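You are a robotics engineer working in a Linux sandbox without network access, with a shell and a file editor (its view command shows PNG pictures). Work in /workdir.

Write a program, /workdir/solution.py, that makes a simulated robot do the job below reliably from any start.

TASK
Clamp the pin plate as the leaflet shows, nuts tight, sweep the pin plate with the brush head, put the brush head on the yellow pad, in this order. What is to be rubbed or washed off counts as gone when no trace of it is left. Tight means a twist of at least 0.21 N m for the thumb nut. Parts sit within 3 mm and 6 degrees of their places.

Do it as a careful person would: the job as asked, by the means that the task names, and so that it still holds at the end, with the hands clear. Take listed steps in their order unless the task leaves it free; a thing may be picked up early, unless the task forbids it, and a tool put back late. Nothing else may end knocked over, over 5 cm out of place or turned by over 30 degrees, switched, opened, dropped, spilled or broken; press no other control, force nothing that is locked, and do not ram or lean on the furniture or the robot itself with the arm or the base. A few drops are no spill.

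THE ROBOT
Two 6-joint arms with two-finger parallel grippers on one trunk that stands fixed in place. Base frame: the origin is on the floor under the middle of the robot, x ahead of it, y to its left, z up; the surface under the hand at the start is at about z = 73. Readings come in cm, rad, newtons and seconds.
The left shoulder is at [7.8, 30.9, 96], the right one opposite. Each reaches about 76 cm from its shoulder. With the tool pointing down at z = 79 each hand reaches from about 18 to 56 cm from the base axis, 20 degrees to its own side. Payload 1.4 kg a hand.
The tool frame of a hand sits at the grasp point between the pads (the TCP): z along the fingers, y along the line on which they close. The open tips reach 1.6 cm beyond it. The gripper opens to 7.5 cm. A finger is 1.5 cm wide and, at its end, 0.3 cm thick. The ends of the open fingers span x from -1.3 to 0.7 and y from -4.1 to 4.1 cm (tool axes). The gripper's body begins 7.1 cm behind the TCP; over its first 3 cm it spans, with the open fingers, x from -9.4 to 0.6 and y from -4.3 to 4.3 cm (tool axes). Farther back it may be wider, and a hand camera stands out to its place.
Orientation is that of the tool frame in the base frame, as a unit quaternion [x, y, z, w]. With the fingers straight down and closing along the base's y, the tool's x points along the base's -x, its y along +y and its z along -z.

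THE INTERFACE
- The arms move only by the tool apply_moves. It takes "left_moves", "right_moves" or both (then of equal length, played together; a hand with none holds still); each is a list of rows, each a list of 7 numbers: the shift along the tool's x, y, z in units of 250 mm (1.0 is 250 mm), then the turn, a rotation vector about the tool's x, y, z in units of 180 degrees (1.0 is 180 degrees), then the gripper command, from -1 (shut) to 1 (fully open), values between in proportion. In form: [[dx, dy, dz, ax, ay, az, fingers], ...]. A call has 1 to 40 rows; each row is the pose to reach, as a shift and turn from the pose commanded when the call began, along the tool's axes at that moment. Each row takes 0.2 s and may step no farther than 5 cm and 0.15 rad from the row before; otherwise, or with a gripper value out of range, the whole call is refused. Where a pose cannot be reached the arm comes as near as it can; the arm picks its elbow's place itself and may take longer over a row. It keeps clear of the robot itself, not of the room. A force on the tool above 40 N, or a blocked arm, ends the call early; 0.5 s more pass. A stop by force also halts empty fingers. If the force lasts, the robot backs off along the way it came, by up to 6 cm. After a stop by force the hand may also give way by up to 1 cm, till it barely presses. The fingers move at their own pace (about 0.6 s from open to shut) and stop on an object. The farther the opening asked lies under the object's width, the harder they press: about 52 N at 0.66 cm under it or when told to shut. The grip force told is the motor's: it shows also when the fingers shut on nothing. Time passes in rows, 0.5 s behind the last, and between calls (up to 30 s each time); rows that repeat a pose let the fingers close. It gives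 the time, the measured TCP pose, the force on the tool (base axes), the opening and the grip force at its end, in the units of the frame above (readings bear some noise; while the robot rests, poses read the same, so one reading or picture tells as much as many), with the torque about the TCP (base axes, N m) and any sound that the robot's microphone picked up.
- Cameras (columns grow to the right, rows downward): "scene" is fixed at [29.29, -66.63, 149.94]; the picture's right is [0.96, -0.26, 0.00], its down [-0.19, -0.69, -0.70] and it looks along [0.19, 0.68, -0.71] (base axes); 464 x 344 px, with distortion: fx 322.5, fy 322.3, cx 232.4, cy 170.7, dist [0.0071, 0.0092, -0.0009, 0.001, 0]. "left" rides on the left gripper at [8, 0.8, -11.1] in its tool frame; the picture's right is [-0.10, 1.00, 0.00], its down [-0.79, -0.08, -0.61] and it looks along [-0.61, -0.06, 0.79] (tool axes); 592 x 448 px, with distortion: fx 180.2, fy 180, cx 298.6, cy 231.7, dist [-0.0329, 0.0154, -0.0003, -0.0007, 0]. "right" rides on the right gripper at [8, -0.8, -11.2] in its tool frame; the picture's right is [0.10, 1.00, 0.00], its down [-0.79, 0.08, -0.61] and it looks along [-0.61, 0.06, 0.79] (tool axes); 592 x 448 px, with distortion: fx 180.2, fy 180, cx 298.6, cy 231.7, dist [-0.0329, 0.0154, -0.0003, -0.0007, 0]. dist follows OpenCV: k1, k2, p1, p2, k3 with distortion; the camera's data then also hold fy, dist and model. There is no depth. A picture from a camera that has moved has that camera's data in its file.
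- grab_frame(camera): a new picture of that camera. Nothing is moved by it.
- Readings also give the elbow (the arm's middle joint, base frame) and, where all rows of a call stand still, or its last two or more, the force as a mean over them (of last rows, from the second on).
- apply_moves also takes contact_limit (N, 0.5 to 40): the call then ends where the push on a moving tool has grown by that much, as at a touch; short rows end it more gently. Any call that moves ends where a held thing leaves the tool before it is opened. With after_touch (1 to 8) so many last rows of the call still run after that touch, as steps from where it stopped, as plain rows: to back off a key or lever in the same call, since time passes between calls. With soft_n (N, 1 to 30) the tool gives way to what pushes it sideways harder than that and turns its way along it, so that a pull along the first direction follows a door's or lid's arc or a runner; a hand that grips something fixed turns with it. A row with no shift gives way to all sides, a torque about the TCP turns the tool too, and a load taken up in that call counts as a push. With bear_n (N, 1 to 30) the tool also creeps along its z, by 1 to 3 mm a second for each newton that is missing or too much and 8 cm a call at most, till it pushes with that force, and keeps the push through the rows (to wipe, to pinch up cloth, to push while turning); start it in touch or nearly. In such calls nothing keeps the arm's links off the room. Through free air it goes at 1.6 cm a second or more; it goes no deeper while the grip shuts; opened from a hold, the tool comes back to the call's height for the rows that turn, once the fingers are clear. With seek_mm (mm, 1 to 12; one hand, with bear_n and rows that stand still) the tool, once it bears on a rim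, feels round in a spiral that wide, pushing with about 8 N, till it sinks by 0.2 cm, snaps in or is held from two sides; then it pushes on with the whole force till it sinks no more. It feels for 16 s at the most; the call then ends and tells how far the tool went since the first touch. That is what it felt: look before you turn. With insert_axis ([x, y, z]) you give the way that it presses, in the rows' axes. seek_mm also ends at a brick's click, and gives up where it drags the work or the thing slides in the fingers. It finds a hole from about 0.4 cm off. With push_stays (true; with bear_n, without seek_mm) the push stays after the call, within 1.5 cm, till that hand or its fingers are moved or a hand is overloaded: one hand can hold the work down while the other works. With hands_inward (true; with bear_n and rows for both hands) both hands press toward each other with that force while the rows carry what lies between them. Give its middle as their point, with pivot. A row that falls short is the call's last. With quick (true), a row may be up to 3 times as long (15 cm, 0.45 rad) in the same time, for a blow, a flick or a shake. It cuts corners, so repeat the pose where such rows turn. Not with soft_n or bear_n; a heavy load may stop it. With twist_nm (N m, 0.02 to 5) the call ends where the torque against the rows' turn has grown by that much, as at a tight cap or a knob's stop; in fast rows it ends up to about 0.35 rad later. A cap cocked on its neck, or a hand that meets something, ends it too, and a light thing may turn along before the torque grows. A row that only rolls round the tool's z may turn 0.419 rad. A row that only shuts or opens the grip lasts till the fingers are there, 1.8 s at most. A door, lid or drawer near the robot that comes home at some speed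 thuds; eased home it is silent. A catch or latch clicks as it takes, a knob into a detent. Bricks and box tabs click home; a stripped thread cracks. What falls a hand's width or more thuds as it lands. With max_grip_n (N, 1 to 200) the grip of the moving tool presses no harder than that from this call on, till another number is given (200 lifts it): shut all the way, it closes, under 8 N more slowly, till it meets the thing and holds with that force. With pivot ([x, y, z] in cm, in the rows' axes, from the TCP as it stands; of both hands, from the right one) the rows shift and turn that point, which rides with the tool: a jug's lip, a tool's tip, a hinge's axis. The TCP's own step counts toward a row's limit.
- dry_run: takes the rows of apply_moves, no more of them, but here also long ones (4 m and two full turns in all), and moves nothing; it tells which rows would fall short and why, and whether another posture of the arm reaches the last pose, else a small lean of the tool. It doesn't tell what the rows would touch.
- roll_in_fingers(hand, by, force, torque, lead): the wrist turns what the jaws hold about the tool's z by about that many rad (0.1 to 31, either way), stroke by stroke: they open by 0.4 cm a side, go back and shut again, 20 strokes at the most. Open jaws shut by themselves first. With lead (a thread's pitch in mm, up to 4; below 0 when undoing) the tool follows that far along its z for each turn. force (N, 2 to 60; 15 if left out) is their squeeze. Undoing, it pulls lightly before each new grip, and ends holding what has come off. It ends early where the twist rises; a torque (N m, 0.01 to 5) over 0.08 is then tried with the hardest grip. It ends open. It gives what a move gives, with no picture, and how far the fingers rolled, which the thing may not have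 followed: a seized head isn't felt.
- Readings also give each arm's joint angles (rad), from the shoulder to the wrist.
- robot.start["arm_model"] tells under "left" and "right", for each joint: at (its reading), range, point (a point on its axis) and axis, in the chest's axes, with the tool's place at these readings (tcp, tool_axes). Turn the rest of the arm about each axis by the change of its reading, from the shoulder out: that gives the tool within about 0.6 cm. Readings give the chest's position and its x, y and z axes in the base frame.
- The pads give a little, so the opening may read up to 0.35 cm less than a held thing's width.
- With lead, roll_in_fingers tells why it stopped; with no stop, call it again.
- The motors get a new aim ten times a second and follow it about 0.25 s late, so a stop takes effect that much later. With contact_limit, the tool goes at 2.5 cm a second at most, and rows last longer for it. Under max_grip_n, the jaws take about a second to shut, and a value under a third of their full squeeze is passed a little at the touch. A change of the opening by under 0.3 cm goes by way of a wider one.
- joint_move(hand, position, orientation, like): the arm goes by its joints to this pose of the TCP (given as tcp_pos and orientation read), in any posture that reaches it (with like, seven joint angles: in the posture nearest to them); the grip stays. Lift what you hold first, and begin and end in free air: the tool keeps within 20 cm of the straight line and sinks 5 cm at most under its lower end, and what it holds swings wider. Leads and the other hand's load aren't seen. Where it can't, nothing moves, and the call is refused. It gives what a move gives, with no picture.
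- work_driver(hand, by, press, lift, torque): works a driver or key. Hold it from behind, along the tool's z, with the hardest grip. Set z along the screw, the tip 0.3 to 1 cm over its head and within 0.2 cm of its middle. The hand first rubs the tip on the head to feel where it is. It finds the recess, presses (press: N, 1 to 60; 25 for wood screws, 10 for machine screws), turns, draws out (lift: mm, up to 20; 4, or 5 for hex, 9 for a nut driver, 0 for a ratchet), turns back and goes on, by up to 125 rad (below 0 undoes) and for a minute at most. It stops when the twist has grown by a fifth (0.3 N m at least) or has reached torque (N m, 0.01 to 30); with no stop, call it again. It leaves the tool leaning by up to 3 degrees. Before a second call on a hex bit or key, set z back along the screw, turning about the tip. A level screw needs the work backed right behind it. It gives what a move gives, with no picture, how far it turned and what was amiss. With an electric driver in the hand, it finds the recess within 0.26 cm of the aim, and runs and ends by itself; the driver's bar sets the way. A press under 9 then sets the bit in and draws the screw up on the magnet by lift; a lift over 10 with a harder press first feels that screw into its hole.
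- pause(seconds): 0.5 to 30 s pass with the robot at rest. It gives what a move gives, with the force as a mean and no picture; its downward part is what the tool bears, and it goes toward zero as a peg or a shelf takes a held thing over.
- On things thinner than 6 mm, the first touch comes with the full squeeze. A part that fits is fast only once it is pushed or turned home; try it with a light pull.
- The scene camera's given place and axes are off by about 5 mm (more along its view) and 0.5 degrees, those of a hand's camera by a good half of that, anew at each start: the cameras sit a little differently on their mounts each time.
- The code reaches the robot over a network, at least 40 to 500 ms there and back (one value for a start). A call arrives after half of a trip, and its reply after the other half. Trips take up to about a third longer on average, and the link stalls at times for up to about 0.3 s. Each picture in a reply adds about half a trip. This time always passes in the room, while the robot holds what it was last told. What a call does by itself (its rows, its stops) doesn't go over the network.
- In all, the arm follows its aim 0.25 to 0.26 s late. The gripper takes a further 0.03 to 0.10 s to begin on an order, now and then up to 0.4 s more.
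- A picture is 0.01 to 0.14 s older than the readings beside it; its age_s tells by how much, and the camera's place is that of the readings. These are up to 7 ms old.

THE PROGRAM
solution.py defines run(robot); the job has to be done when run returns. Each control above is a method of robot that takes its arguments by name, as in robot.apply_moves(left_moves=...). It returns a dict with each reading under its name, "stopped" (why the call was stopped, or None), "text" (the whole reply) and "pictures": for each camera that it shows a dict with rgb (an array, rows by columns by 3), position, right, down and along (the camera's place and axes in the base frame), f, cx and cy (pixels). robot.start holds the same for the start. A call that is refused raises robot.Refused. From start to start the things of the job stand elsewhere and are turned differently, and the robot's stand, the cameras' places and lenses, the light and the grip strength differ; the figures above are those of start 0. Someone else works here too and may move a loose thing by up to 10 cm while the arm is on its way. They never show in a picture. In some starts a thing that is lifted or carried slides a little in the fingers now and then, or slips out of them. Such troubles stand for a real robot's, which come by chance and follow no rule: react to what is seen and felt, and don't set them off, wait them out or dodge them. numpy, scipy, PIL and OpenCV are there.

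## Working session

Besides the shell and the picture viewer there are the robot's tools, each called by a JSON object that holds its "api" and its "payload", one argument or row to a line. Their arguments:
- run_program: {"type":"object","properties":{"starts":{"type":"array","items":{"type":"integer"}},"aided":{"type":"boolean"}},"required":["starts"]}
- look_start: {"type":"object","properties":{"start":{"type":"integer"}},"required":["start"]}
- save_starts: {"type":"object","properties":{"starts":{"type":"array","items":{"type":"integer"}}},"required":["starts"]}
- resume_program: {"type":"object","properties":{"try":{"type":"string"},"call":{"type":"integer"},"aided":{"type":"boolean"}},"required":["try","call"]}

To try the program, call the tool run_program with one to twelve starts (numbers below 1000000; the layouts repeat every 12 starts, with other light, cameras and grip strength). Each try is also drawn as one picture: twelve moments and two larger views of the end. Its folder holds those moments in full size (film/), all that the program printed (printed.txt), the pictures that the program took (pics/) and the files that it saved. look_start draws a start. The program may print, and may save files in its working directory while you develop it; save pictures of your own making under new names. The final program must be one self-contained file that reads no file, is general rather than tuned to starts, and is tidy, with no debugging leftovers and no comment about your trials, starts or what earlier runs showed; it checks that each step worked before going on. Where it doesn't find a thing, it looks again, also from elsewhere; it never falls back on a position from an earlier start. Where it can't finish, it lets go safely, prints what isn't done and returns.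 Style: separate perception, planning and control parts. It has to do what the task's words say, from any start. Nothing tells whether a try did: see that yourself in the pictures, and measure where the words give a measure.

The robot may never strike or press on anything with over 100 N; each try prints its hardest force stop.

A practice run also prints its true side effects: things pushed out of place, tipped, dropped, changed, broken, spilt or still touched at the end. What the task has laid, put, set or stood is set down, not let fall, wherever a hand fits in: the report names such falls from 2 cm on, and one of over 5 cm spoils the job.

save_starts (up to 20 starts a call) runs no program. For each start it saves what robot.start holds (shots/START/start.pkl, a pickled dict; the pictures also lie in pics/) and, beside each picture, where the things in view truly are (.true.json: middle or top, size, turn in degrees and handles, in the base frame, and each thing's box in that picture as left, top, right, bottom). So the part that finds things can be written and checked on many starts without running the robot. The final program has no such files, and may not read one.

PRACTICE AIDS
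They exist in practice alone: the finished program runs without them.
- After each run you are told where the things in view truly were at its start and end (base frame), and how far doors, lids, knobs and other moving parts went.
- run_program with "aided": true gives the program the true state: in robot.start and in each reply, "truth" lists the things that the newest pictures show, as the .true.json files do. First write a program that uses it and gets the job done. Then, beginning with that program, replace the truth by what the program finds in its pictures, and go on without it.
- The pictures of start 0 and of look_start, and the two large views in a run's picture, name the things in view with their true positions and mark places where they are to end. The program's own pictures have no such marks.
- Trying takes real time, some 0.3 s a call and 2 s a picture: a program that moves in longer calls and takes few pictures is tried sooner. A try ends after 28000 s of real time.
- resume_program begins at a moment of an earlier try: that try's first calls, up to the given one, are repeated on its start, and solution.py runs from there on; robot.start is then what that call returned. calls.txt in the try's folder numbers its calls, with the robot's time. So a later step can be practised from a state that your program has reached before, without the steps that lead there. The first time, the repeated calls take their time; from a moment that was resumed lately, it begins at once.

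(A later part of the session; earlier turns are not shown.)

```bash
cd /workdir/dev; cat src/60_* src/62_*
```

```text
# --------------------------------------------------------------------------------------
# Planning: from where a part lies to where it belongs, and ways through the air.
# --------------------------------------------------------------------------------------

REGRASP_COST = 9.0
HEADROOM = 2.0
SWEEP_REACH = 5.0
ROLL_STEP = 0.13
NUT_LEVEL, THREAD_LENGTH, THREAD_PITCH = 4.65, 0.78, 0.125


@dataclass(eq=False)
class Goal:
    """Where a part belongs. It slides down by depth into the place, and is let go at drop above it.

    then lists the goals that it goes on to. part is the one seen to be there, and felt tells that
    one was felt to go in.
    """
    kind: Kind
    pose: np.ndarray
    depth: float = 0.0
    drop: float = 0.0
    sway: float = 0.0
    then: list = field(default_factory=list)
    part: Part = None
    felt: bool = False

    def takes(self, pose):
        """Whether a part at a pose is in this place."""
        steps = [step_between(self.pose, pose @ symmetry) for symmetry in symmetries(self.kind)]
        return any(length(step[:3]) < 0.25 and length(step[3:5]) < 0.06 and (self.kind.round or abs(step[5]) < 0.06) for step in steps)


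def on_stud(kind, stud, level, drop=0.0):
    pose = shift(*stud, BASE_TOP + level + kind.half[2]) @ turn("z", np.sign(stud[1]) * np.pi / 2)
    if kind is STRAP:
        pose = pose @ shift(-STRAP_STUD_HOLE[0])
    return Goal(kind, pose, STUD_TOP - BASE_TOP - level, drop)


def leaflet_steps():
    """The goals of each step of the leaflet."""
    def pegs(kind, holes):
        return [Goal(kind, seated(kind, hole), STEM) for hole in holes]

    return [pegs(BUTTON, BUTTON_HOLES), pegs(PIN, PIN_HOLES), pegs(STOP, STOP_HOLES), pegs(POST, HEEL_HOLES),
            [on_stud(SLEEVE, stud, 0.0) for stud in STUDS],
            [Goal(PLATE, shift(z=PLATE_TOP - PLATE.half[2]) @ turn("z", np.pi / 2), 1.5)],
            [on_stud(STRAP, stud, 2.95) for stud in STUDS],
            [on_stud(WASHER, stud, 4.15, drop=0.5) for stud in STUDS],
            [on_stud(NUT, stud, NUT_LEVEL + THREAD_LENGTH) for stud in STUDS]]


def pad_goals():
    return [Goal(BRUSH, shift(*PAD.centre, PAD.top + BRUSH.half[2]) @ turn("z", heading)) for heading in np.radians((90, 75, 105, 0))]


def sweeping_goal():
    return Goal(BRUSH, shift(z=PLATE_TOP + BRUSH.half[2]), sway=SWEEP_REACH, then=pad_goals())


@dataclass
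class Move:
    """One pick and place. goal is None where the part is only put down to be taken anew."""
    cost: float
    part: Part
    arm: int
    choice: int
    grip: np.ndarray
    width: float
    run_up: float
    start: np.ndarray
    end: np.ndarray
    target: Site
    goal: Goal = None


@dataclass
class Shove:
    """Tool poses along which the shut fingers turn a part where it lies, and where it will end."""
    cost: float
    part: Part
    arm: int
    tools: np.ndarray
    end: np.ndarray


def cheapest_chain(source, stops, targets):
    """The cheapest sites from a source to a target, by way of two stops at most, with their cost."""
    def links(these, those):
        costs = np.array([site.costs.ravel() for site in those])
        usable = [np.isfinite(site.costs.ravel()) for site in these]
        return np.array([(site.costs.ravel()[use] + costs[:, use]).min(1, initial=np.inf) for site, use in zip(these, usable)])

    direct = links([source], targets)[0]
    best = (direct.min(), [source, targets[direct.argmin()]])
    if stops:
        there, onward = links([source], stops)[0] + REGRASP_COST, links(stops, targets)
        ends, onward = onward.argmin(1), onward.min(1)
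        k = (there + onward).argmin()
        best = min(best, (there[k] + onward[k], [source, stops[k], targets[ends[k]]]), key=first)
        if best[0] > there.min() + REGRASP_COST + onward.min():
            near, far = np.flatnonzero(np.isfinite(there)), np.flatnonzero(np.isfinite(onward))
            totals = there[near, None] + links([stops[j] for j in far], [stops[i] for i in near]).T + onward[far]
            i, j = np.unravel_index(totals.argmin(), totals.shape)
            chain = [source, stops[near[i]], stops[far[j]], targets[ends[far[j]]]]
            best = min(best, (totals[i, j] + REGRASP_COST, chain), key=first)
    return best


def first_move(part, source, stops, targets):
    """The first move of the cheapest chain whose grips are all clear of what stands around."""
    while targets:
        cost, chain = cheapest_chain(source, stops, targets)
        if not np.isfinite(cost):
            break
        settled = True
        for start, end in zip(chain, chain[1:]):
            order = np.argsort((start.costs + end.costs).min(0))
            if not (start.checked & end.checked)[order[0]]:
                settled = False
                start.check(order[:120])
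                end.check(order[:120])
        if settled:
            target = chain[1]
            arm, grip = np.unravel_index((source.costs + target.costs).argmin(), source.costs.shape)
            return Move(cost, part, arm, grip, source.grips[grip], source.widths[grip], source.run_up,
                        source.best_pose(arm, grip), target.best_pose(arm, grip), target)
    return None


def lying_at(pose, kind):
    """The pose brought down onto the floor."""
    return shift(z=-FLOOR.gap(pose, kind.rim)) @ pose


def free_poses(kind, turned_part, obstacles, level, room):
    """Poses of a turned part on a level surface with room around it, spread out from the table's front edge on."""
    rim = place(turned_part, kind.rim)
    footprint = rim * (1, 1, 0) + room * unit(rim * (1, 1, 0))
    spots = corners(np.arange(-15.0, 11, 1.5), np.arange(-39.0, 40, 1.5), [level - rim[:, 2].min()])
    for share in np.arange(1, 0, -0.8 / length(footprint).max()):
        under = spots[:, None] + share * footprint
        spots = spots[(obstacles.at(under).min(1) > level - 0.05) & (obstacles.widened(0.5).at(under).max(1) < level + 0.05)]
    poses = []
    while len(spots) and len(poses) < 10:
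        poses.append(shift(*spots[0]) @ turned_part)
        spots = spots[length(spots - spots[0]) > 8.5]
    return poses


def stopping_sites(kind, obstacles, models):
    """Places where a part can be put down in order to take it in another way."""
    holes = POST_RACK_HOLES if kind is POST else RACK_HOLES if kind in SOCKETS else []
    sites = [Site(kind, seated(kind, hole), STEM, obstacles, models, price=1.0)
             for hole in holes if obstacles.widened(1.5).at(hole) < RACK_TOP + 0.05]
    rests = [] if kind in SOCKETS else [np.eye(4)]
    rests += [] if kind in (PLATE, STRAP, WASHER) else [resting_turns(kind)[1]]
    for rest in rests:
        upright = rest[2, 2] > 0.5
        for heading in turn("z", np.arange(1 if upright and kind.round else 12) * np.pi / 6):
            poses = free_poses(kind, heading @ rest, obstacles, MAT_TOP, 0.7 if upright else 1.0)
            if kind in (BUTTON, PIN):
                poses += free_poses(kind, heading @ rest, obstacles, BASE_TOP, 1.0)[:3]
            sites += [Site(kind, pose, 0.0, obstacles, models, price=0.0 if upright else 1.0) for pose in poses]
    return sites


def resting_depth(kind, pose):
    """How far a part has to be drawn up to come free of a hole or a stud."""
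    if length(pose[:2, 3] - STUDS).min() < 1:
        return max(STUD_TOP - pose[2, 3] + kind.half[2], 0.0)
    return float(np.clip(-FLOOR.gap(pose, kind.rim), 0, STEM))


class Planner:
    """Finds the next thing to do toward getting a part to a goal."""

    def __init__(self, scene, models):
        self.scene, self.models = scene, models

    def next_action(self, parts, goals):
        def cheapest(plan):
            return min(filter(None, map(plan, parts)), key=lambda action: action.cost, default=None)

        move = cheapest(lambda part: self.move(part, goals, regrasp=False))
        if move and move.cost < REGRASP_COST + 3:
            return move
        return cheapest(lambda part: self.move(part, goals)) or cheapest(self.clearing) or cheapest(self.shove)

    def source(self, part, obstacles):
        """The site at which a part lies. One that leans and can be taken in no other way is taken from aslant."""
        kind, depth = part.kind, resting_depth(part.kind, part.pose)
        site = Site(kind, part.pose, depth, obstacles, self.models)
        if length(step_between(levelled(kind, part.pose), part.pose)[3:]) > 0.2 and not first_move(part, site, [], [site]):
            return Site(kind, part.pose, depth, obstacles, self.models, price=1.0, run_up=2 * kind.half[1] + 0.5)
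        return site

    def target(self, goal, obstacles):
        """The site of a goal. Grips with which the part cannot go on from there cost more."""
        site = Site(goal.kind, shift(z=goal.drop) @ goal.pose, goal.depth - goal.drop, obstacles, self.models, sway=goal.sway)
        if goal.then:
            site.charge(np.min([self.target(later, obstacles).costs for later in goal.then], 0, initial=REGRASP_COST))
        return site

    def move(self, part, goals, regrasp=True, source=None):
        obstacles = self.scene.relief(part)
        targets = {self.target(goal, obstacles): goal for goal in goals}
        stops = stopping_sites(part.kind, obstacles, self.models) if regrasp else []
        move = first_move(part, source or self.source(part, obstacles), stops, list(targets))
        if move:
            move.goal = targets.get(move.target)
        return move

    def onward(self, move, goals):
        """The next move for a part that is still held at the end of a move."""
        return self.move(move.part, goals, source=move.target.only(move.arm, move.choice))

    def unloading(self, model, part, hold):
        """Poses on free places of the mat at which a held part can be let go, the best first."""
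        kind, obstacles = part.kind, self.scene.relief(part)
        turns = turn("z", np.arange(12) * np.pi / 6) @ shift(*-part.pose[:3, 3]) @ part.pose
        poses = np.reshape([pose for turned_part in turns
                            for pose in free_poses(kind, turned_part, obstacles, MAT_TOP, 2.5 if kind.round else 0.7)], (-1, 4, 4))
        tools = poses @ inverse(hold)
        costs = (reach_costs(model, tools, 3.0) + crowding_costs(shift(z=0.7) @ tools, obstacles, kind.width, kind.width + JAW_PLAY)
                 + 0.03 * length(poses[:, :3, 3] - part.pose[:3, 3]))
        return poses[np.argsort(costs)[:np.isfinite(costs).sum()]]

    def holding_cost(self, part, obstacles):
        source = self.source(part, obstacles)
        move = first_move(part, source, [], [source])
        return move.cost / 2 if move else np.inf

    def clearing(self, part):
        """A move that takes away a loose part which keeps the hand from this one."""
        if np.isfinite(self.holding_cost(part, self.scene.relief(part))):
            return None
        for other in sorted(self.scene.loose(), key=lambda other: length(other.pose[:3, 3] - part.pose[:3, 3]))[1:6]:
            if np.isfinite(self.holding_cost(part, self.scene.relief(part, other))):
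                obstacles = self.scene.relief(other)
                sites = [site for site in stopping_sites(other.kind, obstacles, self.models)
                         if length(site.pose[:3, 3] - part.pose[:3, 3]) > 20]
                move = first_move(other, self.source(other, obstacles), [], sites)
                if move:
                    return move
        return None

    def shove(self, part):
        """A push near one end of a part that turns it to where the hand can take it."""
        kind, obstacles = part.kind, self.scene.relief(part)
        axis = 2 if kind.round else 0
        along = unit(part.pose[:3, axis] * (1, 1, 0))
        if abs(part.pose[2, axis]) > 0.7 or np.isfinite(self.holding_cost(part, obstacles)):
            return None
        shoves = []
        for end, side, angle in itertools.product((-1, 1), (-1, 1), np.radians((25, 40, 55, 70, 85, 100))):
            push = side * np.cross(UP, along)
            pivot = shift(*(part.pose[:3, 3] - 0.45 * end * kind.half[axis] * along))
            swings = pivot @ turn("z", end * side * np.linspace(0, angle, 12)) @ inverse(pivot)
            swept = place(swings @ part.pose, kind.rim)
            if (obstacles.at(swept) > np.maximum(swept[..., 2] + 0.3, obstacles.at(swept[0]).max() + 0.1)).any():
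                continue
            final = swings[-1] @ part.pose
            if kind.reversible and not kind.round:
                final = lying_at(shift(*final[:3, 3]) @ turn("z", np.arctan2(final[1, 0], final[0, 0])), kind)
            holding = self.holding_cost(Part(kind, final), obstacles)
            touch = part.pose[:3, 3] + end * (kind.half[axis] - 0.9) * along - (kind.half[1] + 0.4) * push
            tips = np.vstack([touch - np.outer([1.0, 0.5], push), place(swings, touch)])
            tips[:, 2] = obstacles.widened(0.75).at(tips) + 0.3
            for arm, model in enumerate(self.models if np.isfinite(holding) else []):
                cost, tools = fingertip_way(model, tips, obstacles, self.scene.relief())
                shoves += [Shove(cost + 2 * holding + angle, part, arm, tools, final)] * bool(np.isfinite(cost))
        return min(shoves, key=lambda shove: shove.cost, default=None)


def fingertip_way(model, tips, obstacles, at_start):
    """The cheapest tool poses that lead the tips of the shut fingers through points, with their cost."""
    outward = tips[0] - model.shoulder()
    swing, lean, roll = np.radians(corners((-40, -20, 0, 20, 40), (0, 15, 25, 35, 45), (-90, -60, -30, 0, 30, 60, 90))).T
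    turns = tool_turn(np.arctan2(outward[1], outward[0]) + swing, lean) @ turn("z", roll)
    fingertips = place(turns, np.vstack(finger_pieces(0.0)[::2]))
    lowest = place(turns, (0, 0, FINGERTIP)) * (1, 1, 0) + fingertips[..., 2].min(1)[:, None] * UP
    tools = shift(*(tips - lowest[:, None]).transpose(2, 0, 1)) @ turns[:, None]
    costs = reach_costs(model, tools.reshape(-1, 4, 4), 2.0).reshape(tools.shape[:2]).max(1) + 2 * lean + 0.3 * np.abs(roll)
    costs[at_start.gap(tools[:, 0], np.vstack(hand_points(0.0))) < 0.1] = np.inf
    for k in np.flatnonzero(np.isfinite(costs)):
        costs[k] += crowding_costs(tools[k, ::2], obstacles, 0.0, 0.0).max()
    return costs.min(), tools[costs.argmin()]


def turned_about(centre, angles):
    """The motions that turn clockwise about the vertical through a point."""
    return shift(*centre) @ turn("z", -np.asarray(angles)) @ shift(*-centre)


def turning_stroke(model, centre):
    """The longest row of tool poses within easy reach that turn a nut. The tool leans no more than it must."""
    strokes = []
    for lean in np.radians((0, 5, 10, 15)):
        start = shift(*centre + 0.25 * UP) @ tool_turn(0, lean) @ shift(*-PINCH)
        tools = turned_about(centre, np.arange(0, 4 * np.pi, ROLL_STEP)) @ start
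        joints = model.joints_at(shift(z=1.0) @ tools)
        stops = np.flatnonzero(np.r_[True, (slack_of(joints) < LEAST_SLACK) | (joints[:, 2] < 0.7), True])
        longest = np.diff(stops).argmax()
        strokes.append((np.diff(stops).max() - 50 * lean, tools[stops[longest]:stops[longest + 1] - 1]))
    return max(strokes, key=first)[1]


def route(model, start, end, points, obstacles):
    """Joint angles along a way that leaves and enters two tool poses upright and keeps above the obstacles."""
    def column(pose, height):
        return model.joints_near(shift(z=np.linspace(0, height, int(height / 0.5) + 2)) @ pose)

    ends = model.joints_near(np.array([start, end]))
    count = int(np.abs(ends[1] - ends[0]).max() / 0.02) + 3
    direct = model.frames(np.linspace(*ends, count))[6]
    inward = unit((model.shoulder() - direct[:, :3, 3]) * (1, 1, 0)) * np.sin(np.linspace(0, np.pi, count))[:, None]
    apart = np.maximum(np.abs(np.arange(count) - np.arange(count)[:, None]) - 5, 0)
    ways = []
    for pull in (0, 4, 8, 14, 20):
        lift = np.zeros(count)
        for _ in range(5):
            joints = model.joints_near(shift(*(pull * inward + lift[:, None] * UP).T) @ direct)
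            lack = HEADROOM - obstacles.widened(1.5).gap(model.frames(joints)[6], points)
            if lack.max() < 0.3:
                break
            lift = np.clip((lift + np.maximum(lack, 0) - 0.3 * apart).max(1), 0, 20)
        ways.append((lift.max() + 0.6 * pull + 10 * max(lack.max() - 0.3, 0), lack.max(), lift, joints))
        if ways[-1][0] < 0.6 * pull + 6:
            break
    _, lack, lift, joints = min(ways, key=first)
    if lack > HEADROOM - 0.5:
        return None
    return [column(direct[0], lift[0]), joints, column(direct[-1], lift[-1])[::-1]]


# --------------------------------------------------------------------------------------
# Planning: where the free hand can watch the working one from.
# --------------------------------------------------------------------------------------

# Balls that cover an arm: shares of the way along its links, and places in the tool frame with radii.
LINK_BALLS = np.array([np.interp(np.arange(0, 3.01, 0.25), range(4), corner) for corner in np.eye(4)]).T
HAND_BALLS = np.array([(-4.4, 0, -15, 4.8), (8, 0, -12, 4), (3, 0, -12.5, 2.8), (-0.5, 2.2, 0, 2.6), (-0.5, -2.2, 0, 2.6),
                       *[(x, y, -8, 4) for x in (-7, -2) for y in (-2.5, 2.5)], (-2.5, 2.5, -4, 3.8), (-2.5, -2.5, -4, 3.8)])
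BALL_RADII = np.r_[np.full(len(LINK_BALLS), 5.5), HAND_BALLS[:, 3]]
ARM_ROOM = 4.5


def arm_balls(model, joints):
    frames = model.frames(joints)
    links = LINK_BALLS @ np.stack([frame[..., :3, 3] for frame in frames[1:5]], -2)
    return np.concatenate([links, place(frames[6], HAND_BALLS[:, :3])], -2)


def arm_gaps(model, joints, balls):
    """How far an arm stays from the other one's balls, at each set of joint angles."""
    return (length(arm_balls(model, joints)[:, :, None] - balls) - BALL_RADII[:, None] - BALL_RADII).min((1, 2))


def watching_poses(model, lens, spot, blind, obstacles):
    """Tool poses from which a camera sees a spot from the side, with how well it sees along the blind direction."""
    distance, bearing, height, swing, lean = corners((17, 21, 25, 30), np.radians(np.arange(0, 360, 15)), (3, 6, 10, 14),
                                                     np.radians((-40, -20, 0, 20, 40)), np.radians((10, 25, 40, 55))).T
    eyes = spot + np.c_[distance * np.cos(bearing), distance * np.sin(bearing), height]
    turns = tool_turn(bearing + np.pi + swing, lean)
    tools = shift(*(eyes - place(turns, model.mount()[:3, 3])).T) @ turns
    tools = tools[slack_of(model.joints_at(tools, rounds=0)) > 0.15]
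    tools = tools[obstacles.widened(1.5).gap(tools, np.vstack(hand_points(FULL_OPENING))[::5]) > HEADROOM]
    local = place(inverse(tools @ model.mount()), np.array([spot, spot + blind]))
    pixels, moved = np.moveaxis(local[..., :2] / local[..., 2:] * lens.focal + lens.centre, 1, 0)
    inside = ((pixels > 45) & (pixels < lens.size - 45)).all(1)
    free = lens.sample(cv2.dilate(lens.covered, np.ones((41, 41), np.uint8)), pixels, cv2.INTER_NEAREST) == 0
    return tools[inside & free], length(moved - pixels)[inside & free]


def watching_way(model, start, lens, part, hand, blind, balls, obstacles):
    """A way for the free hand to where it best sees a held part past the hand's pieces, or None."""
    tools, sharpness = watching_poses(model, lens, part.pose[:3, 3], blind, obstacles)
    roomy = arm_gaps(model, model.joints_at(tools, rounds=0), balls) > ARM_ROOM + 0.5
    view, ranked = copy.copy(lens), []
    for tool in tools[roomy][np.argsort(-sharpness[roomy])[:600:3]]:
        view.pose = tool @ model.mount()
        points, normals = silhouette(view, part.solid, 1.0)
        seen = view.shows(points, lens.covered | view.mask(hand, 1))
        ranked.append((np.sum((view.gradients(points[seen], normals[seen]) @ blind) ** 2), tool))
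    for _, tool in sorted(ranked, key=first, reverse=True)[:12]:
        legs = route(model, start, tool, np.vstack(hand_points(FULL_OPENING)), obstacles)
        if legs and arm_gaps(model, np.vstack(legs), balls).min() > ARM_ROOM:
            return legs
    return None
```

```bash
cd /workdir/dev; cat src/70_*
```

```text
# --------------------------------------------------------------------------------------
# Control: one arm, moved in bench coordinates.
# --------------------------------------------------------------------------------------

GRIP_FORCE = 50
FRICTION_LAG = np.array([0.15, 0.15, 0.2, 0.01, 0.01, 0.01])


class Setback(Exception):
    """A step did not go as planned."""


def thinned(poses, stride, swing):
    """As few of a dense row of poses as keep the steps between them within limits."""
    kept = [poses[0]]
    for pose, following in zip(poses, poses[1:]):
        step = step_between(kept[-1], following)
        if length(step[:3]) > stride or length(step[3:]) > swing:
            kept.append(pose)
    return kept[1:] + [poses[-1]]


def nearest_on(way, pose):
    """The pose on a way through poses that is most like the given one."""
    poses = [way[0]] + [step for pair in zip(way, way[1:]) for step in straight_path(*pair, 0.05, 0.01)]
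    return min(poses, key=lambda step: length(step_between(step, pose) * (1, 1, 1, 5, 5, 5)))


class Arm:
    """Moves a hand to true places on the bench, and takes pictures with its camera.

    command is what the motors would read if the hand came to rest under the last order.
    held is the part in the fingers, and hold its pose in the tool frame. idle_twists are
    the twists that the wrist has shown while it turned a free nut.
    """

    def __init__(self, robot, side, bench):
        self.robot, self.side = robot, side
        self.model = ArmModel(side, bench)
        self.take(robot.start)
        self.command, self.grip = self.reading, 1.0
        self.held, self.hold = None, None
        self.parked, self.idle_twists = False, [0.05]

    def take(self, reply):
        side = self.side
        self.reply = reply
        self.reading = make_pose(reply[side + "_tcp_pos"], Rotation.from_quat(reply[side + "_orientation"]).as_matrix())
        self.opening = reply[side + "_opening"]

    @property
    def tool(self):
        return self.model.tool(self.reading)

    @property
    def held_pose(self):
        return self.tool @ self.hold

    @property
    def twist(self):
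        """The torque (N m) against a clockwise turn about the vertical."""
        return self.reply[self.side + "_moment"][2]

    @property
    def empty(self):
        """Whether the shut fingers have nothing between them."""
        return self.opening < 0.15

    def sight(self):
        """The direction in which the hand's camera sees the held part, within the plane of the pads."""
        return self.tool[:3, :3] @ unit((self.hold - self.model.mount())[:3, 3] * (1, 0, 1))

    def holding_at(self, pose):
        """The tool pose that puts the held part at a pose."""
        return pose @ inverse(self.hold)

    def carry(self, part, hold=None):
        self.held, self.hold = part, hold
        self.model.load = part.kind.mass if part else 0.0

    def points(self, opening=None):
        """Points on the hand and on what it holds, in the tool frame."""
        hand = hand_points(round(self.opening if opening is None else opening, 1))
        return np.vstack(hand + ([place(self.hold, self.held.kind.rim)] if self.held else []))

    def send(self, readings, **options):
        """Plays rows given as readings to reach. Tells whether all of them ran."""
        for start in range(0, len(readings), 40):
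            way = np.array([self.command, *readings[start:start + 40]])
            steps = inverse(self.command) @ way[1:]
            rows = np.c_[steps[:, :3, 3] / 25, vector_of(steps) / np.pi, np.full(len(steps), self.grip)]
            try:
                self.take(self.robot.apply_moves(**{self.side + "_moves": rows.tolist()}, **options))
            except self.robot.Refused as refusal:
                raise Setback(f"a move was refused: {refusal}") from refusal
            if self.reply["stopped"]:
                self.command = nearest_on(way, self.reading)
                self.drop_lag()
                return False
            self.command = way[-1]
            if "out of reach" in self.reply["text"]:
                shortfall = length(step_between(self.command, self.reading) * (1, 1, 1, 10, 10, 10))
                note("!short %.1f" % shortfall, [l[-90:] for l in self.reply["text"].split("\n") if "out of reach" in l])  #D
                self.drop_lag()
                if shortfall > 1.5:
                    return False
        return True

    def drop_lag(self):
        """Takes into the next moves as much of the hand's lag as the joints' friction cannot explain."""
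        lag = step_between(self.command, self.reading)
        self.command = nudged(self.command, lag - np.clip(lag, -FRICTION_LAG, FRICTION_LAG))

    def rows_through(self, readings, stride, swing=0.14):
        rows = [self.command]
        for reading in readings:
            rows += straight_path(rows[-1], reading, stride, swing)
        return rows[1:]

    def move(self, *tools, stride=1.0, **options):
        """Goes along straight lines through true tool poses."""
        return self.send(self.rows_through(self.model.reading_for(np.array(tools)), stride), **options)

    def travel(self, end, obstacles, opening=None):
        """Goes to a tool pose by a way that keeps clear of the obstacles."""
        points = self.points() if opening is None else np.vstack([self.points(), self.points(opening)])
        legs = route(self.model, self.tool, end, points, obstacles)
        if legs is None:
            raise Setback(f"the {self.side} hand has no free way")
        self.follow(legs, opening)

    def follow(self, legs, opening=None):
        """Goes along the legs of a route."""
        if opening is not None:
            self.grip = 2 * opening / FULL_OPENING - 1
        readings = []
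        for joints, stride in zip(legs, (2.0, 3.5, 2.0)):
            readings += thinned(joint_frames(self.side, joints)[6], stride, 0.13)
        self.parked = False
        if not self.send(self.rows_through(readings + readings[-1:], 4.0)):
            raise Setback(f"the {self.side} hand was stopped on its way")
        self.drop_lag()

    def settle(self, tool, point, tolerance, away=UP, **options):
        """Comes to a tool pose from one side till a point of the tool frame is on its mark. Tells whether it got there."""
        for _ in range(4):
            before, there = self.model.reading_for(np.array([shift(*away) @ tool, tool]))
            if not self.send(self.rows_through([before], 1.2) + straight_path(before, there, 0.35, 1.0), **options):
                return False
            miss = place(self.tool, point) - place(tool, point)
            note("   settle", miss=miss * 10)  #D
            self.command = shift(*0.7 * (self.reading - self.command)[:3, 3]) @ self.command
            if length(miss * (1, 1, 0.6)) < tolerance:
                break
        return length(miss) < 0.5

    def wait(self):
        self.take(self.robot.pause(seconds=0.8))

    def shut(self, force=GRIP_FORCE):
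        self.grip = -1.0
        self.send([self.command], max_grip_n=force)

    def open(self, opening):
        self.grip = 2 * min(opening / FULL_OPENING, 1) - 1
        self.send([self.command] * 2)

    def pieces(self):
        """The hand as convex pieces on the bench."""
        return [place(self.tool, piece) for piece in hand_pieces(self.opening)]

    def register(self, picture, parts=(), other_hand=()):
        """The view of a picture taken at the present reading."""
        view = View(picture)
        if self.model.calibrations < 5 and not self.held:
            self.model.calibrate(view, self.opening)
        view.pose = self.model.mount()
        view.covered = view.mask(finger_pieces(self.opening, FINGER_OUTLINE) + finger_pieces(self.opening)[1::2] + HAND_BODY[:2], 1)
        clutter = STUD_SOLIDS + [piece for part in parts for piece in part.solid] + list(other_hand)
        view.placed = self.model.register(view, self.reading, clutter)
        view.tool = view.pose @ inverse(self.model.mount())
        view.covered |= view.mask(other_hand, 1)
        view.backdrop = [part for part in parts if part.fitted]
        keep(self, view, picture, other_hand)  #D
        return view

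    def look(self, parts=(), other_hand=()):
        """A view from the hand's camera. One in which the bench is not recognised is taken again."""
        for _ in range(3):
            view = self.register(self.robot.grab_frame(camera=self.side)["pictures"][self.side], parts, other_hand)
            if view.placed:
                break
        return view


def first_bench_pose(start):
    views = [View(start["pictures"]["scene"])]
    for side in SIDES:
        view = View(start["pictures"][side], CAMERA_MOUNT[side])
        view.covered = view.mask(hand_pieces(start[side + "_opening"])[:6], 6)
        view.pose = View(start["pictures"][side]).pose
        views.append(view)
    return locate_bench(views)
```

```bash
cd /workdir/dev; cat src/80_*
```

```text
# --------------------------------------------------------------------------------------
# Control: looking, picking and placing with two hands.
# --------------------------------------------------------------------------------------

# Places of the left hand for looking over the bench, as x, y, z, heading and lean in degrees.
SURVEY = [(-12, 30, 19, 0, 5), (-10, 43, 18, 25, 5), (-2, 28, 18, 70, 10), (-3, 38, 18, 10, 30),
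          (-2, 18, 18, -20, 35), (2, 12, 18, -80, 20), (-14, 14, 20, -70, 5)]
PARKING = (-17, 44, 22, 20, 0)
# How far a held part may lie from where it is seen: along the camera's line of sight, and along the jaws.
UNSEEN_SLIDES = [(0, 0), (0, 0), (0, 0.15), (0, -0.15), *[(sign * along, 0) for along in (0.14, 0.3, 0.5, 0.75) for sign in (1, -1)]]


def stance(side, x, y, z, heading, lean):
    """A tool pose given for the left hand, mirrored for the right one."""
    sign = 1 if side == "left" else -1
    return shift(x, sign * y, z) @ tool_turn(np.radians(sign * heading), np.radians(lean))


def clear_above(tool, points, obstacles):
    """The tool pose raised till the points are well above the obstacles."""
    return shift(z=max(1.2 - obstacles.widened(1.0).gap(tool, points), 0.0)) @ tool


class Hands:
    """Both arms, and what they know of the bench."""

    def __init__(self, robot):
        bench = first_bench_pose(robot.start)
        self.arms = [Arm(robot, side, bench) for side in SIDES]
        self.scene = Scene()
        self.planner = Planner(self.scene, [arm.model for arm in self.arms])
        self.first_views = [arm.register(robot.start["pictures"][arm.side]) for arm in self.arms]
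        self.lenses = dict(zip(self.arms, self.first_views))
        self.surveys, self.searched = 0, False

    def other(self, arm):
        return self.arms[1 - self.arms.index(arm)]

    def look(self, arm):
        for holder in self.arms:
            if holder.held:
                holder.held.pose = holder.held_pose
        return arm.look(self.scene.parts, [] if self.other(arm).parked else self.other(arm).pieces())

    def travel(self, arm, tool, opening=None):
        """Brings a hand to a tool pose, after the other one has made room."""
        self.park(self.other(arm))
        arm.travel(tool, self.scene.relief(arm.held), opening)

    def park(self, arm):
        if not arm.parked:
            arm.travel(stance(arm.side, *PARKING), self.scene.relief(arm.held))
            arm.parked = True

    def withdraw(self, arm):
        """Draws the hand straight up."""
        tool = arm.tool
        tools = straight_path(tool, clear_above(tool, arm.points(), self.scene.relief(arm.held)), 1.0, 1.0)
        joints = arm.model.joints_near(np.array(tools + tools[-1:]))
        arm.send(arm.rows_through(joint_frames(arm.side, joints)[6], 1.5))
        arm.drop_lag()

    def side_views(self, arm):
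        """A view of a held part from the free hand, if it finds a place for one. It goes back the way it came."""
        watcher, part = self.other(arm), Part(arm.held.kind, arm.held_pose)
        balls = arm_balls(arm.model, arm.model.joints_at(arm.tool))
        legs = watching_way(watcher.model, watcher.tool, self.lenses[watcher], part, arm.pieces(), arm.sight(), balls, self.scene.relief())
        if not legs:
            return []
        watcher.follow(legs, FULL_OPENING)
        view = self.look(watcher)
        watcher.follow([leg[::-1] for leg in legs[::-1]])
        watcher.parked = True
        return [view] if view.placed else []

    def check_hold(self, arm, thoroughly=False):
        """Looks how the held part lies in the fingers; from the side too, if asked or if it has slid."""
        self.check_grip(arm)
        kind, views = arm.held.kind, [self.look(arm)]
        hold = fit_in_hand(kind, arm.hold, views)
        if thoroughly or length((hold - arm.hold)[:3, 3]) > 0.15:
            hold = fit_in_hand(kind, arm.hold, views + self.side_views(arm))
        arm.hold = hold

    def survey(self):
        """Looks over the whole bench for the parts that are missing, from other places each time."""
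        views, self.first_views = self.first_views, []
        offset = self.surveys % 3 * np.array([-2.0, 3.0, 0.0, 12.0, 0.0]) * (-1) ** (self.surveys * np.array([0, 1, 0, 1, 0]))
        for arm in self.arms[::-1]:
            for place_of_hand in SURVEY:
                self.travel(arm, stance(arm.side, *(place_of_hand + offset)), FULL_OPENING)
                views.append(self.look(arm))
        views = [view for view in views if view.placed]
        self.scene.furnishings = self.scene.furnishings or find_furnishings(views)
        self.scene.search(views)
        self.surveys, self.searched = self.surveys + 1, True
        for p in self.scene.loose(): note("found", p.kind.name, f"{p.merit:.2f}", pose=p.pose, kind=p.kind, quiet=p.merit > .85)  #D
        note("!surveyed", {k.name: n for k, n in self.scene.missing().items()})  #D

    def look_around(self, arm, spot):
        """Views of a spot from several sides."""
        views = []
        outward = spot - arm.model.shoulder()
        for swing in np.radians((-50, 0, 50)):
            heading = np.arctan2(outward[1], outward[0]) + swing
            tools = np.array([shift(*spot[:2], 13) @ turn("z", heading) @ shift(-back) @ tool_turn(0, lean)
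                              for back in (6, 10, 14, 18, 22) for lean in (0.1, 0.35, 0.6)])
            tools = tools[slack_of(arm.model.joints_at(tools)) > 0.2]
            if len(tools):
                self.travel(arm, clear_above(tools[0], arm.points(FULL_OPENING), self.scene.relief().widened(1.5)), FULL_OPENING)
                views.append(self.look(arm))
        return [view for view in views if view.placed]

    def seek(self, arm, parts, views=None):
        """Forgets where parts were, and looks for them nearby."""
        spot = parts[0].pose[:3, 3]
        views = views or self.look_around(arm, spot)
        self.scene.parts = [part for part in self.scene.parts if part not in parts]
        self.scene.search(views, spot)
        self.searched = False
        for part, found in itertools.product(parts, self.scene.loose()):
            if found.kind is part.kind and length(found.pose[:3, 3] - part.pose[:3, 3]) < 0.4:
                found.confirmed = True
        note("!sought", [p.kind.name for p in parts], spot.round(1), {k.name: n for k, n in self.scene.missing().items()})  #D
        for p in self.scene.loose():  #D
            if p.kind in [q.kind for q in parts]: note("found", p.kind.name, f"{p.merit:.2f}", p.confirmed, pose=p.pose, kind=p.kind)  #D

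    def pick(self, arm, move):
        """Takes a part, after a look from above and another from between the open fingers, and lifts it."""
        part, opening = move.part, move.width + JAW_PLAY
        grip = inverse(part.pose) @ move.start @ move.grip
        away = -(part.pose @ grip)[:3, 2] if move.run_up else UP

        def above(tool):
            return clear_above(shift(*move.run_up * away) @ tool, arm.points(opening), self.scene.relief())

        def give_up(reason):
            arm.open(opening)
            arm.move(shift(*move.run_up * away) @ arm.tool)
            self.withdraw(arm)
            self.seek(arm, [part])
            raise Setback(reason)

        planned = part.pose @ grip
        self.travel(arm, above(planned), opening)
        views = [self.look(arm)]
        gone = self.scene.vanished(views[0], part.pose[:3, 3])
        if not (self.scene.refit(part, views) or part.confirmed or part in gone):
            gone.insert(0, part)
        if gone:
            self.seek(arm, gone)
            raise Setback("something has moved")
        tool = part.pose @ grip
        change = step_between(planned, tool)
        if length(change[:3]) > 0.4 or length(change[3:]) > 0.15:
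            raise Setback(f"the {part.kind.name} lies otherwise than it seemed")

        arm.settle(shift(z=-0.7) @ above(tool), PINCH, 0.2)
        if move.run_up:
            arm.settle(shift(*move.run_up * away) @ tool, PINCH, 0.2, contact_limit=10)
        arm.settle(tool, PINCH, 0.18, away, contact_limit=10)
        views.append(self.look(arm))
        if not (self.scene.refit(part, views) or part.confirmed):
            give_up(f"the {part.kind.name} is not between the fingers")
        tool = part.pose @ grip
        note("at grasp", step=step_between(tool, arm.tool))  #D
        if length(place(tool, PINCH) - place(arm.tool, PINCH)) > 0.22:
            arm.settle(tool, PINCH, 0.18, away, contact_limit=10)
            note("corrected", step=step_between(tool, arm.tool))  #D

        hold = inverse(move.grip)
        slide = step_between(hold, inverse(arm.tool) @ tool @ hold)
        if length(slide[:3]) > 0.6:
            give_up(f"the fingers do not get around the {part.kind.name}")
        arm.shut()
        note("shut", arm.opening, move.width)  #D
        if abs(arm.opening + 0.1 - move.width) > 0.45:
            give_up(f"the fingers did not shut on the {part.kind.name}")
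        arm.carry(part, nudged(hold, slide * (1, 0, 1, 0, 1, 0)))
        part.confirmed = False
        arm.move(shift(z=resting_depth(part.kind, part.pose) + 1.5) @ arm.tool, stride=0.8)

    def check_grip(self, arm):
        """Ends the present action if the part is no longer between the fingers."""
        if arm.empty:
            part = arm.held
            part.pose = arm.held_pose
            arm.carry(None)
            self.withdraw(arm)
            self.seek(arm, [part])
            raise Setback(f"the {part.kind.name} slipped out of the fingers")

    def carry_over(self, arm, pose):
        """Carries the held part to just above a pose."""
        self.check_grip(arm)
        self.travel(arm, clear_above(arm.holding_at(pose), arm.points(), self.scene.relief(arm.held)))
        self.check_grip(arm)

    def bring_down(self, arm, pose, depth):
        """Lowers the held part toward a pose till it bears. Returns how far above the pose it stays."""
        def left():
            return arm.held_pose[2, 3] - pose[2, 3]

        rim = depth + np.arange(0.25, -0.35, -0.08) if depth else []
        heights = np.r_[rim, np.arange(depth - 0.6, 0.3, -0.4), np.arange(0.2, -0.6, -0.1)]
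        arm.send(arm.rows_through(arm.model.reading_for(arm.holding_at(shift(z=heights) @ pose)), 1.0), contact_limit=5)
        note("lowered", f"left {left():.2f}", bool(arm.reply["stopped"]), arm.reply[arm.side + "_force"], step=step_between(pose, arm.held_pose))  #D
        for _ in range(3):
            before = left()
            if not 0.25 < before < depth - 0.4:
                break
            heights = np.arange(before, -0.5, -0.15)
            rocking = turn("z", np.arange(len(heights)) * 1.2) @ turn("x", 0.02) @ turn("z", np.arange(len(heights)) * -1.2)
            middle = shift(*pose[:3, 3])
            poses = shift(z=heights) @ middle @ rocking @ inverse(middle) @ pose
            arm.send(arm.rows_through(arm.model.reading_for(arm.holding_at(poses)), 1.0), contact_limit=14)
            note("rocked", f"left {left():.2f}", bool(arm.reply["stopped"]), arm.reply[arm.side + "_force"], step=step_between(pose, arm.held_pose))  #D
            if left() > before - 0.1:
                break
        return left()

    def lower(self, arm, pose, depth):
        """Tries till the held part has gone into its place. The height of each touch guides the next try."""
        kind = arm.held.kind
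        enough = np.clip(depth - 0.7, 0.4, 1.5 if kind.round else 0.4) if depth else 0.7
        slides, rise = list(np.array(UNSEEN_SLIDES) @ (arm.sight(), arm.tool[:3, 1])), 0.0
        for attempt in range(10):
            self.check_hold(arm, thoroughly=attempt in (1, 6))
            slide = slides.pop(np.argmin([abs(slide[2] - rise) / 0.12 + length(slide) / 0.3 for slide in slides]))
            aim = shift(*-slide) @ pose
            tip = place(arm.hold @ inverse(pose), pose[:3, 3] - kind.half[2] * UP)
            if not arm.settle(arm.holding_at(shift(z=depth + 0.35) @ aim), tip, 0.09 if depth else 0.25):
                break
            left = self.bring_down(arm, aim, depth)
            self.check_grip(arm)
            if left < enough:
                return
            rise = depth - left + slide[2] - 0.05 if abs(depth - left) < 0.6 else 0.0
            arm.move(arm.holding_at(shift(z=max(left, depth) + 1.3) @ aim), stride=0.8)
        raise Setback(f"the {kind.name} does not go into its place")

    def let_go(self, arm, pose):
        """Opens the fingers from a part that now rests at a pose, and draws them away."""
        arm.open(arm.opening + 0.1 + JAW_PLAY)
        arm.held.pose = pose
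        arm.carry(None)
        self.withdraw(arm)

    def put(self, arm, move):
        part, site, goal = move.part, move.target, move.goal
        self.carry_over(arm, shift(z=site.depth + 0.3) @ move.end)
        self.lower(arm, move.end, site.depth)
        self.let_go(arm, goal.pose if goal else site.pose)
        views = [self.look(arm)]
        if not goal:
            if not self.scene.refit(part, views):
                self.seek(arm, [part])
            return
        goal.felt = True
        if not self.scene.shown(part, views):
            views = self.look_around(arm, part.pose[:3, 3])
            if not self.scene.shown(part, views):
                self.seek(arm, [part], views)
                raise Setback(f"the {part.kind.name} is not in its place")
        part.fitted, goal.part = True, part

    def set_down(self, arm):
        """Empties a hand onto a free place of the mat, or else onto what is below it."""
        arm.wait()
        self.check_grip(arm)
        self.withdraw(arm)
        part = arm.held
        part.pose = arm.held_pose
        for pose in self.planner.unloading(arm.model, part, arm.hold)[:1]:
            self.carry_over(arm, pose)
        drop = self.scene.relief(part).gap(arm.held_pose, part.kind.rim) + 0.8
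        arm.move(shift(z=-drop) @ arm.tool, stride=0.3, contact_limit=5)
        note("!set down", part.kind.name, pose=arm.held_pose, kind=part.kind)  #D
        self.let_go(arm, arm.held_pose)
        self.seek(arm, [part])

    def shove(self, arm, shove):
        part, before = shove.part, shove.part.pose
        self.travel(arm, clear_above(shove.tools[0], arm.points(0.0), self.scene.relief()), 0.0)
        if self.scene.refit(part, [self.look(arm)]) or part.confirmed:
            tools = shift(*(part.pose - before)[:2, 3]) @ shove.tools
            arm.settle(shift(z=1.5) @ tools[0], PINCH, 0.12)
            arm.move(*tools, stride=0.4, contact_limit=10)
            note("!shoved", arm.reply["stopped"], step=step_between(tools[-1], arm.tool))  #D
            part.pose = shove.end
            self.withdraw(arm)
        self.seek(arm, [part])


# --------------------------------------------------------------------------------------
# Control: turning the nuts, and sweeping.
# --------------------------------------------------------------------------------------

NUT_OPENING = 4.8
TIGHT_TWIST = 0.29
SWEEP_PRESS = 0.6


def draw_tight(arm, start, centre):
    """Turns a gripped nut on in small steps. Tells whether it has taken the full twist beyond the idle one."""
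    twists, idle = [], np.median(arm.idle_twists)
    for angle in np.arange(0.05, 1.8, 0.05):
        arm.move(turned_about(centre, angle) @ start)
        twists.append(arm.twist - idle)
        twist = np.median(twists[-3:])
        if len(twists) > 2 and twist > TIGHT_TWIST:
            note("!tight", np.round(twists, 2), f"idle {idle:.2f}")  #D
            return True
        if angle > 0.5 and twist < 0.08:
            break
    note("!not tight", np.round(twists, 2), f"idle {idle:.2f}")  #D
    return False


def tighten(hands, nut):
    """Runs a nut down its thread stroke by stroke, and draws it tight."""
    seat = on_stud(NUT, nut.pose[:2, 3], NUT_LEVEL)
    arm, stroke = max(((arm, turning_stroke(arm.model, seat.pose[:3, 3])) for arm in hands.arms), key=lambda way: len(way[1]))
    stroke = shift(z=-THREAD_PITCH * ROLL_STEP * np.arange(len(stroke)) / (2 * np.pi)) @ stroke
    hands.travel(arm, shift(z=3) @ stroke[0], NUT_OPENING)
    seated = np.allclose(nut.pose, seat.pose)
    note("== TIGHTEN", arm.side, len(stroke))  #D
    for _ in range(4 + int(1.5 * THREAD_LENGTH / np.ptp(stroke[:, 2, 3]))):
        height = height_on_stud(seat, hands.look(arm))
        note("!h%.2f" % height, pose=shift(z=height) @ seat.pose, kind=NUT)  #D
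        tools = shift(z=0.0 if seated else height) @ stroke
        arm.settle(tools[0], PINCH, 0.25)
        arm.shut(GRIP_FORCE if seated else 18)
        gripped, tight = abs(arm.opening - NUT.width) < 0.5, False
        if gripped and seated:
            seated = tight = draw_tight(arm, tools[0], seat.pose[:3, 3])
        elif gripped:
            free = arm.move(*tools, twist_nm=0.12)
            note("turned", free, arm.twist, arm.opening)  #D
            if free and height > 0.15:
                arm.idle_twists.append(arm.twist)
            seated = not free or height == 0
        arm.open(NUT_OPENING)
        if tight or not gripped:
            break
        done = np.argmin([length(step_between(tool, arm.tool)[3:]) for tool in tools])
        arm.move(*(shift(z=np.linspace(0, 1, done + 1)) @ tools[done::-1]))
        arm.drop_lag()
    hands.withdraw(arm)
    if not tight or height > 0.35:
        raise Setback("a thumb nut does not come tight")
    nut.pose = seat.pose


def sweep(hands, arm, pose):
    """Brushes the plate from end to end, round by round, till the dust is gone and its look no longer changes."""
    def over(y, z):
        return arm.holding_at(shift(y=y, z=z) @ pose)

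    def inspect():
        hands.carry_over(arm, shift(y=10 if arm.side == "left" else -10, z=6) @ pose)
        view = hands.look(arm)
        view.covered |= view.mask(arm.held.solid, 6)
        return plate_shades(view)

    lags = {-1: np.zeros(3), 1: np.zeros(3)}
    shades = [inspect()]
    for _ in range(7):
        hands.carry_over(arm, pose)
        hands.check_hold(arm)
        arm.settle(over(0, 0.8), PINCH, 0.25)
        arm.move(over(0, -SWEEP_PRESS), stride=0.2)
        for end in (-1, 1, -1, 1, -1, 1, -1):
            aim = shift(y=end * SWEEP_REACH, z=-SWEEP_PRESS) @ pose
            if not arm.move(arm.holding_at(shift(*-lags[end]) @ aim)):
                raise Setback("the brush head was stopped")
            note("   pass", arm.held_pose[:3, 3], arm.reply[arm.side + "_force"])  #D
            lags[end] = np.clip(lags[end] + 0.7 * (arm.held_pose - aim)[:3, 3] * (1, 1, 0), -1.5, 1.5)
        hands.look(arm); note("   brush", pose=arm.held_pose, kind=BRUSH)  #D
        arm.move(over(0, 3))
        arm.drop_lag()
        shades.append(inspect())
        note("!dust %.2f change %.2f" % (unevenness(shades[-1]), unevenness(shades[-2] - shades[-1])))  #D
        if len(shades) > 3 and unevenness(shades[-2] - shades[-1]) < 0.08 and unevenness(shades[-1]) < 0.3:
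            return
    raise Setback("the dust does not come off the pin plate")


# --------------------------------------------------------------------------------------
# Control: the job, step by step.
# --------------------------------------------------------------------------------------

class Job:
    def __init__(self, robot):
        self.hands = Hands(robot)
        self.scene, self.planner = self.hands.scene, self.hands.planner
        self.leaflet, self.pad, self.swept = leaflet_steps(), pad_goals(), False

    def steps(self):
        """What is to be done, in order, each with a try at it that tells whether it is done."""
        fitting = [(f"fit each {goals[0].kind.name}", functools.partial(self.fit, goals)) for goals in self.leaflet]
        return fitting + [("tighten the thumb nuts", self.tighten_nuts), ("sweep the pin plate", self.sweep_plate),
                          ("put the brush head on the pad", functools.partial(self.fit, self.pad)),
                          ("take the hands away", self.stand_clear)]

    def persist(self, attempt, tries=20):
        """Repeats a try, each time with empty hands, till it tells that it is done. Tells whether it did."""
        for _ in range(tries):
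            try:
                for arm in self.hands.arms:
                    if arm.held:
                        self.hands.set_down(arm)
                checkpoint(self)  #D
                if attempt():
                    return True
            except Setback as setback:
                print(f"Setback: {setback}.")
                note("SETBACK", setback)  #D
        return False

    def take_stock(self, goals):
        """Looks for the parts that are missing, and counts those as fitted that turn out to be in their places."""
        kind, scene = goals[0].kind, self.scene
        if scene.missing() and not (self.hands.searched and any(part.kind is kind for part in scene.loose())):
            self.hands.survey()
        for goal in goals:
            if goal.felt and not goal.part and kind in scene.missing():
                part, arm = Part(kind, goal.pose), self.hands.arms[int(goal.pose[1, 3] < 0)]
                part.merit = 0  #D
                scene.parts += [part] * scene.shown(part, self.hands.look_around(arm, goal.pose[:3, 3]), faintly=True)
            for part in scene.loose():
                if part.kind is kind and not goal.part and not goal.sway and goal.takes(part.pose):
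                    note("!claimed", kind.name, pose=part.pose, kind=kind)  #D
                    part.fitted, goal.part = True, part

    def fetch(self, goals):
        """Does the next thing toward some goals. Returns the move if a hand now holds a part for one of them."""
        kind = goals[0].kind
        action = self.planner.next_action([part for part in self.scene.loose() if part.kind is kind], goals)
        describe(action)  #D
        if action is None:
            self.scene.parts = [part for part in self.scene.parts if part.fitted or part.kind is not kind]
            raise Setback(f"no {kind.name} was found that a hand can take")
        arm = self.hands.arms[action.arm]
        if isinstance(action, Shove):
            return self.hands.shove(arm, action)
        self.hands.pick(arm, action)
        return action if action.goal else self.hands.put(arm, action)

    def fit(self, goals):
        """Works toward having every part of a kind at one of the goals. Tells whether all are."""
        if not self.scene.complete(goals[0].kind):
            self.take_stock(goals)
        if not self.scene.complete(goals[0].kind):
            move = self.fetch([goal for goal in goals if not goal.part])
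            if move:
                self.hands.put(self.hands.arms[move.arm], move)
        return self.scene.complete(goals[0].kind)

    def tighten_nuts(self):
        first_nut, second_nut = (goal.part for goal in self.leaflet[-1])
        for nut in (first_nut, second_nut, first_nut):
            tighten(self.hands, nut)
        return True

    def sweep_plate(self):
        """Sweeps the plate, and takes the brush head on toward the pad while it is in the hand."""
        if not self.swept:
            self.take_stock([sweeping_goal()])
            move = self.fetch([sweeping_goal()])
            if move:
                arm = self.hands.arms[move.arm]
                sweep(self.hands, arm, move.end)
                self.swept = True
                move = self.planner.onward(move, self.pad)
                describe(move)  #D
                if move:
                    self.hands.put(arm, move)
        return self.swept

    def stand_clear(self):
        for arm in self.hands.arms:
            self.hands.park(arm)
        return True


def run(robot):
    job = Job(robot)
    steps = job.steps()
    while steps and job.persist(steps[0][1]):
        steps.pop(0)
    if steps:
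        job.persist(job.stand_clear, tries=4)
        print("Not done: " + "; ".join(name for name, _ in steps[:-1] or steps) + ".")
    else:
        print("Done: the plate is clamped and swept, and the brush head is on the pad.")
```

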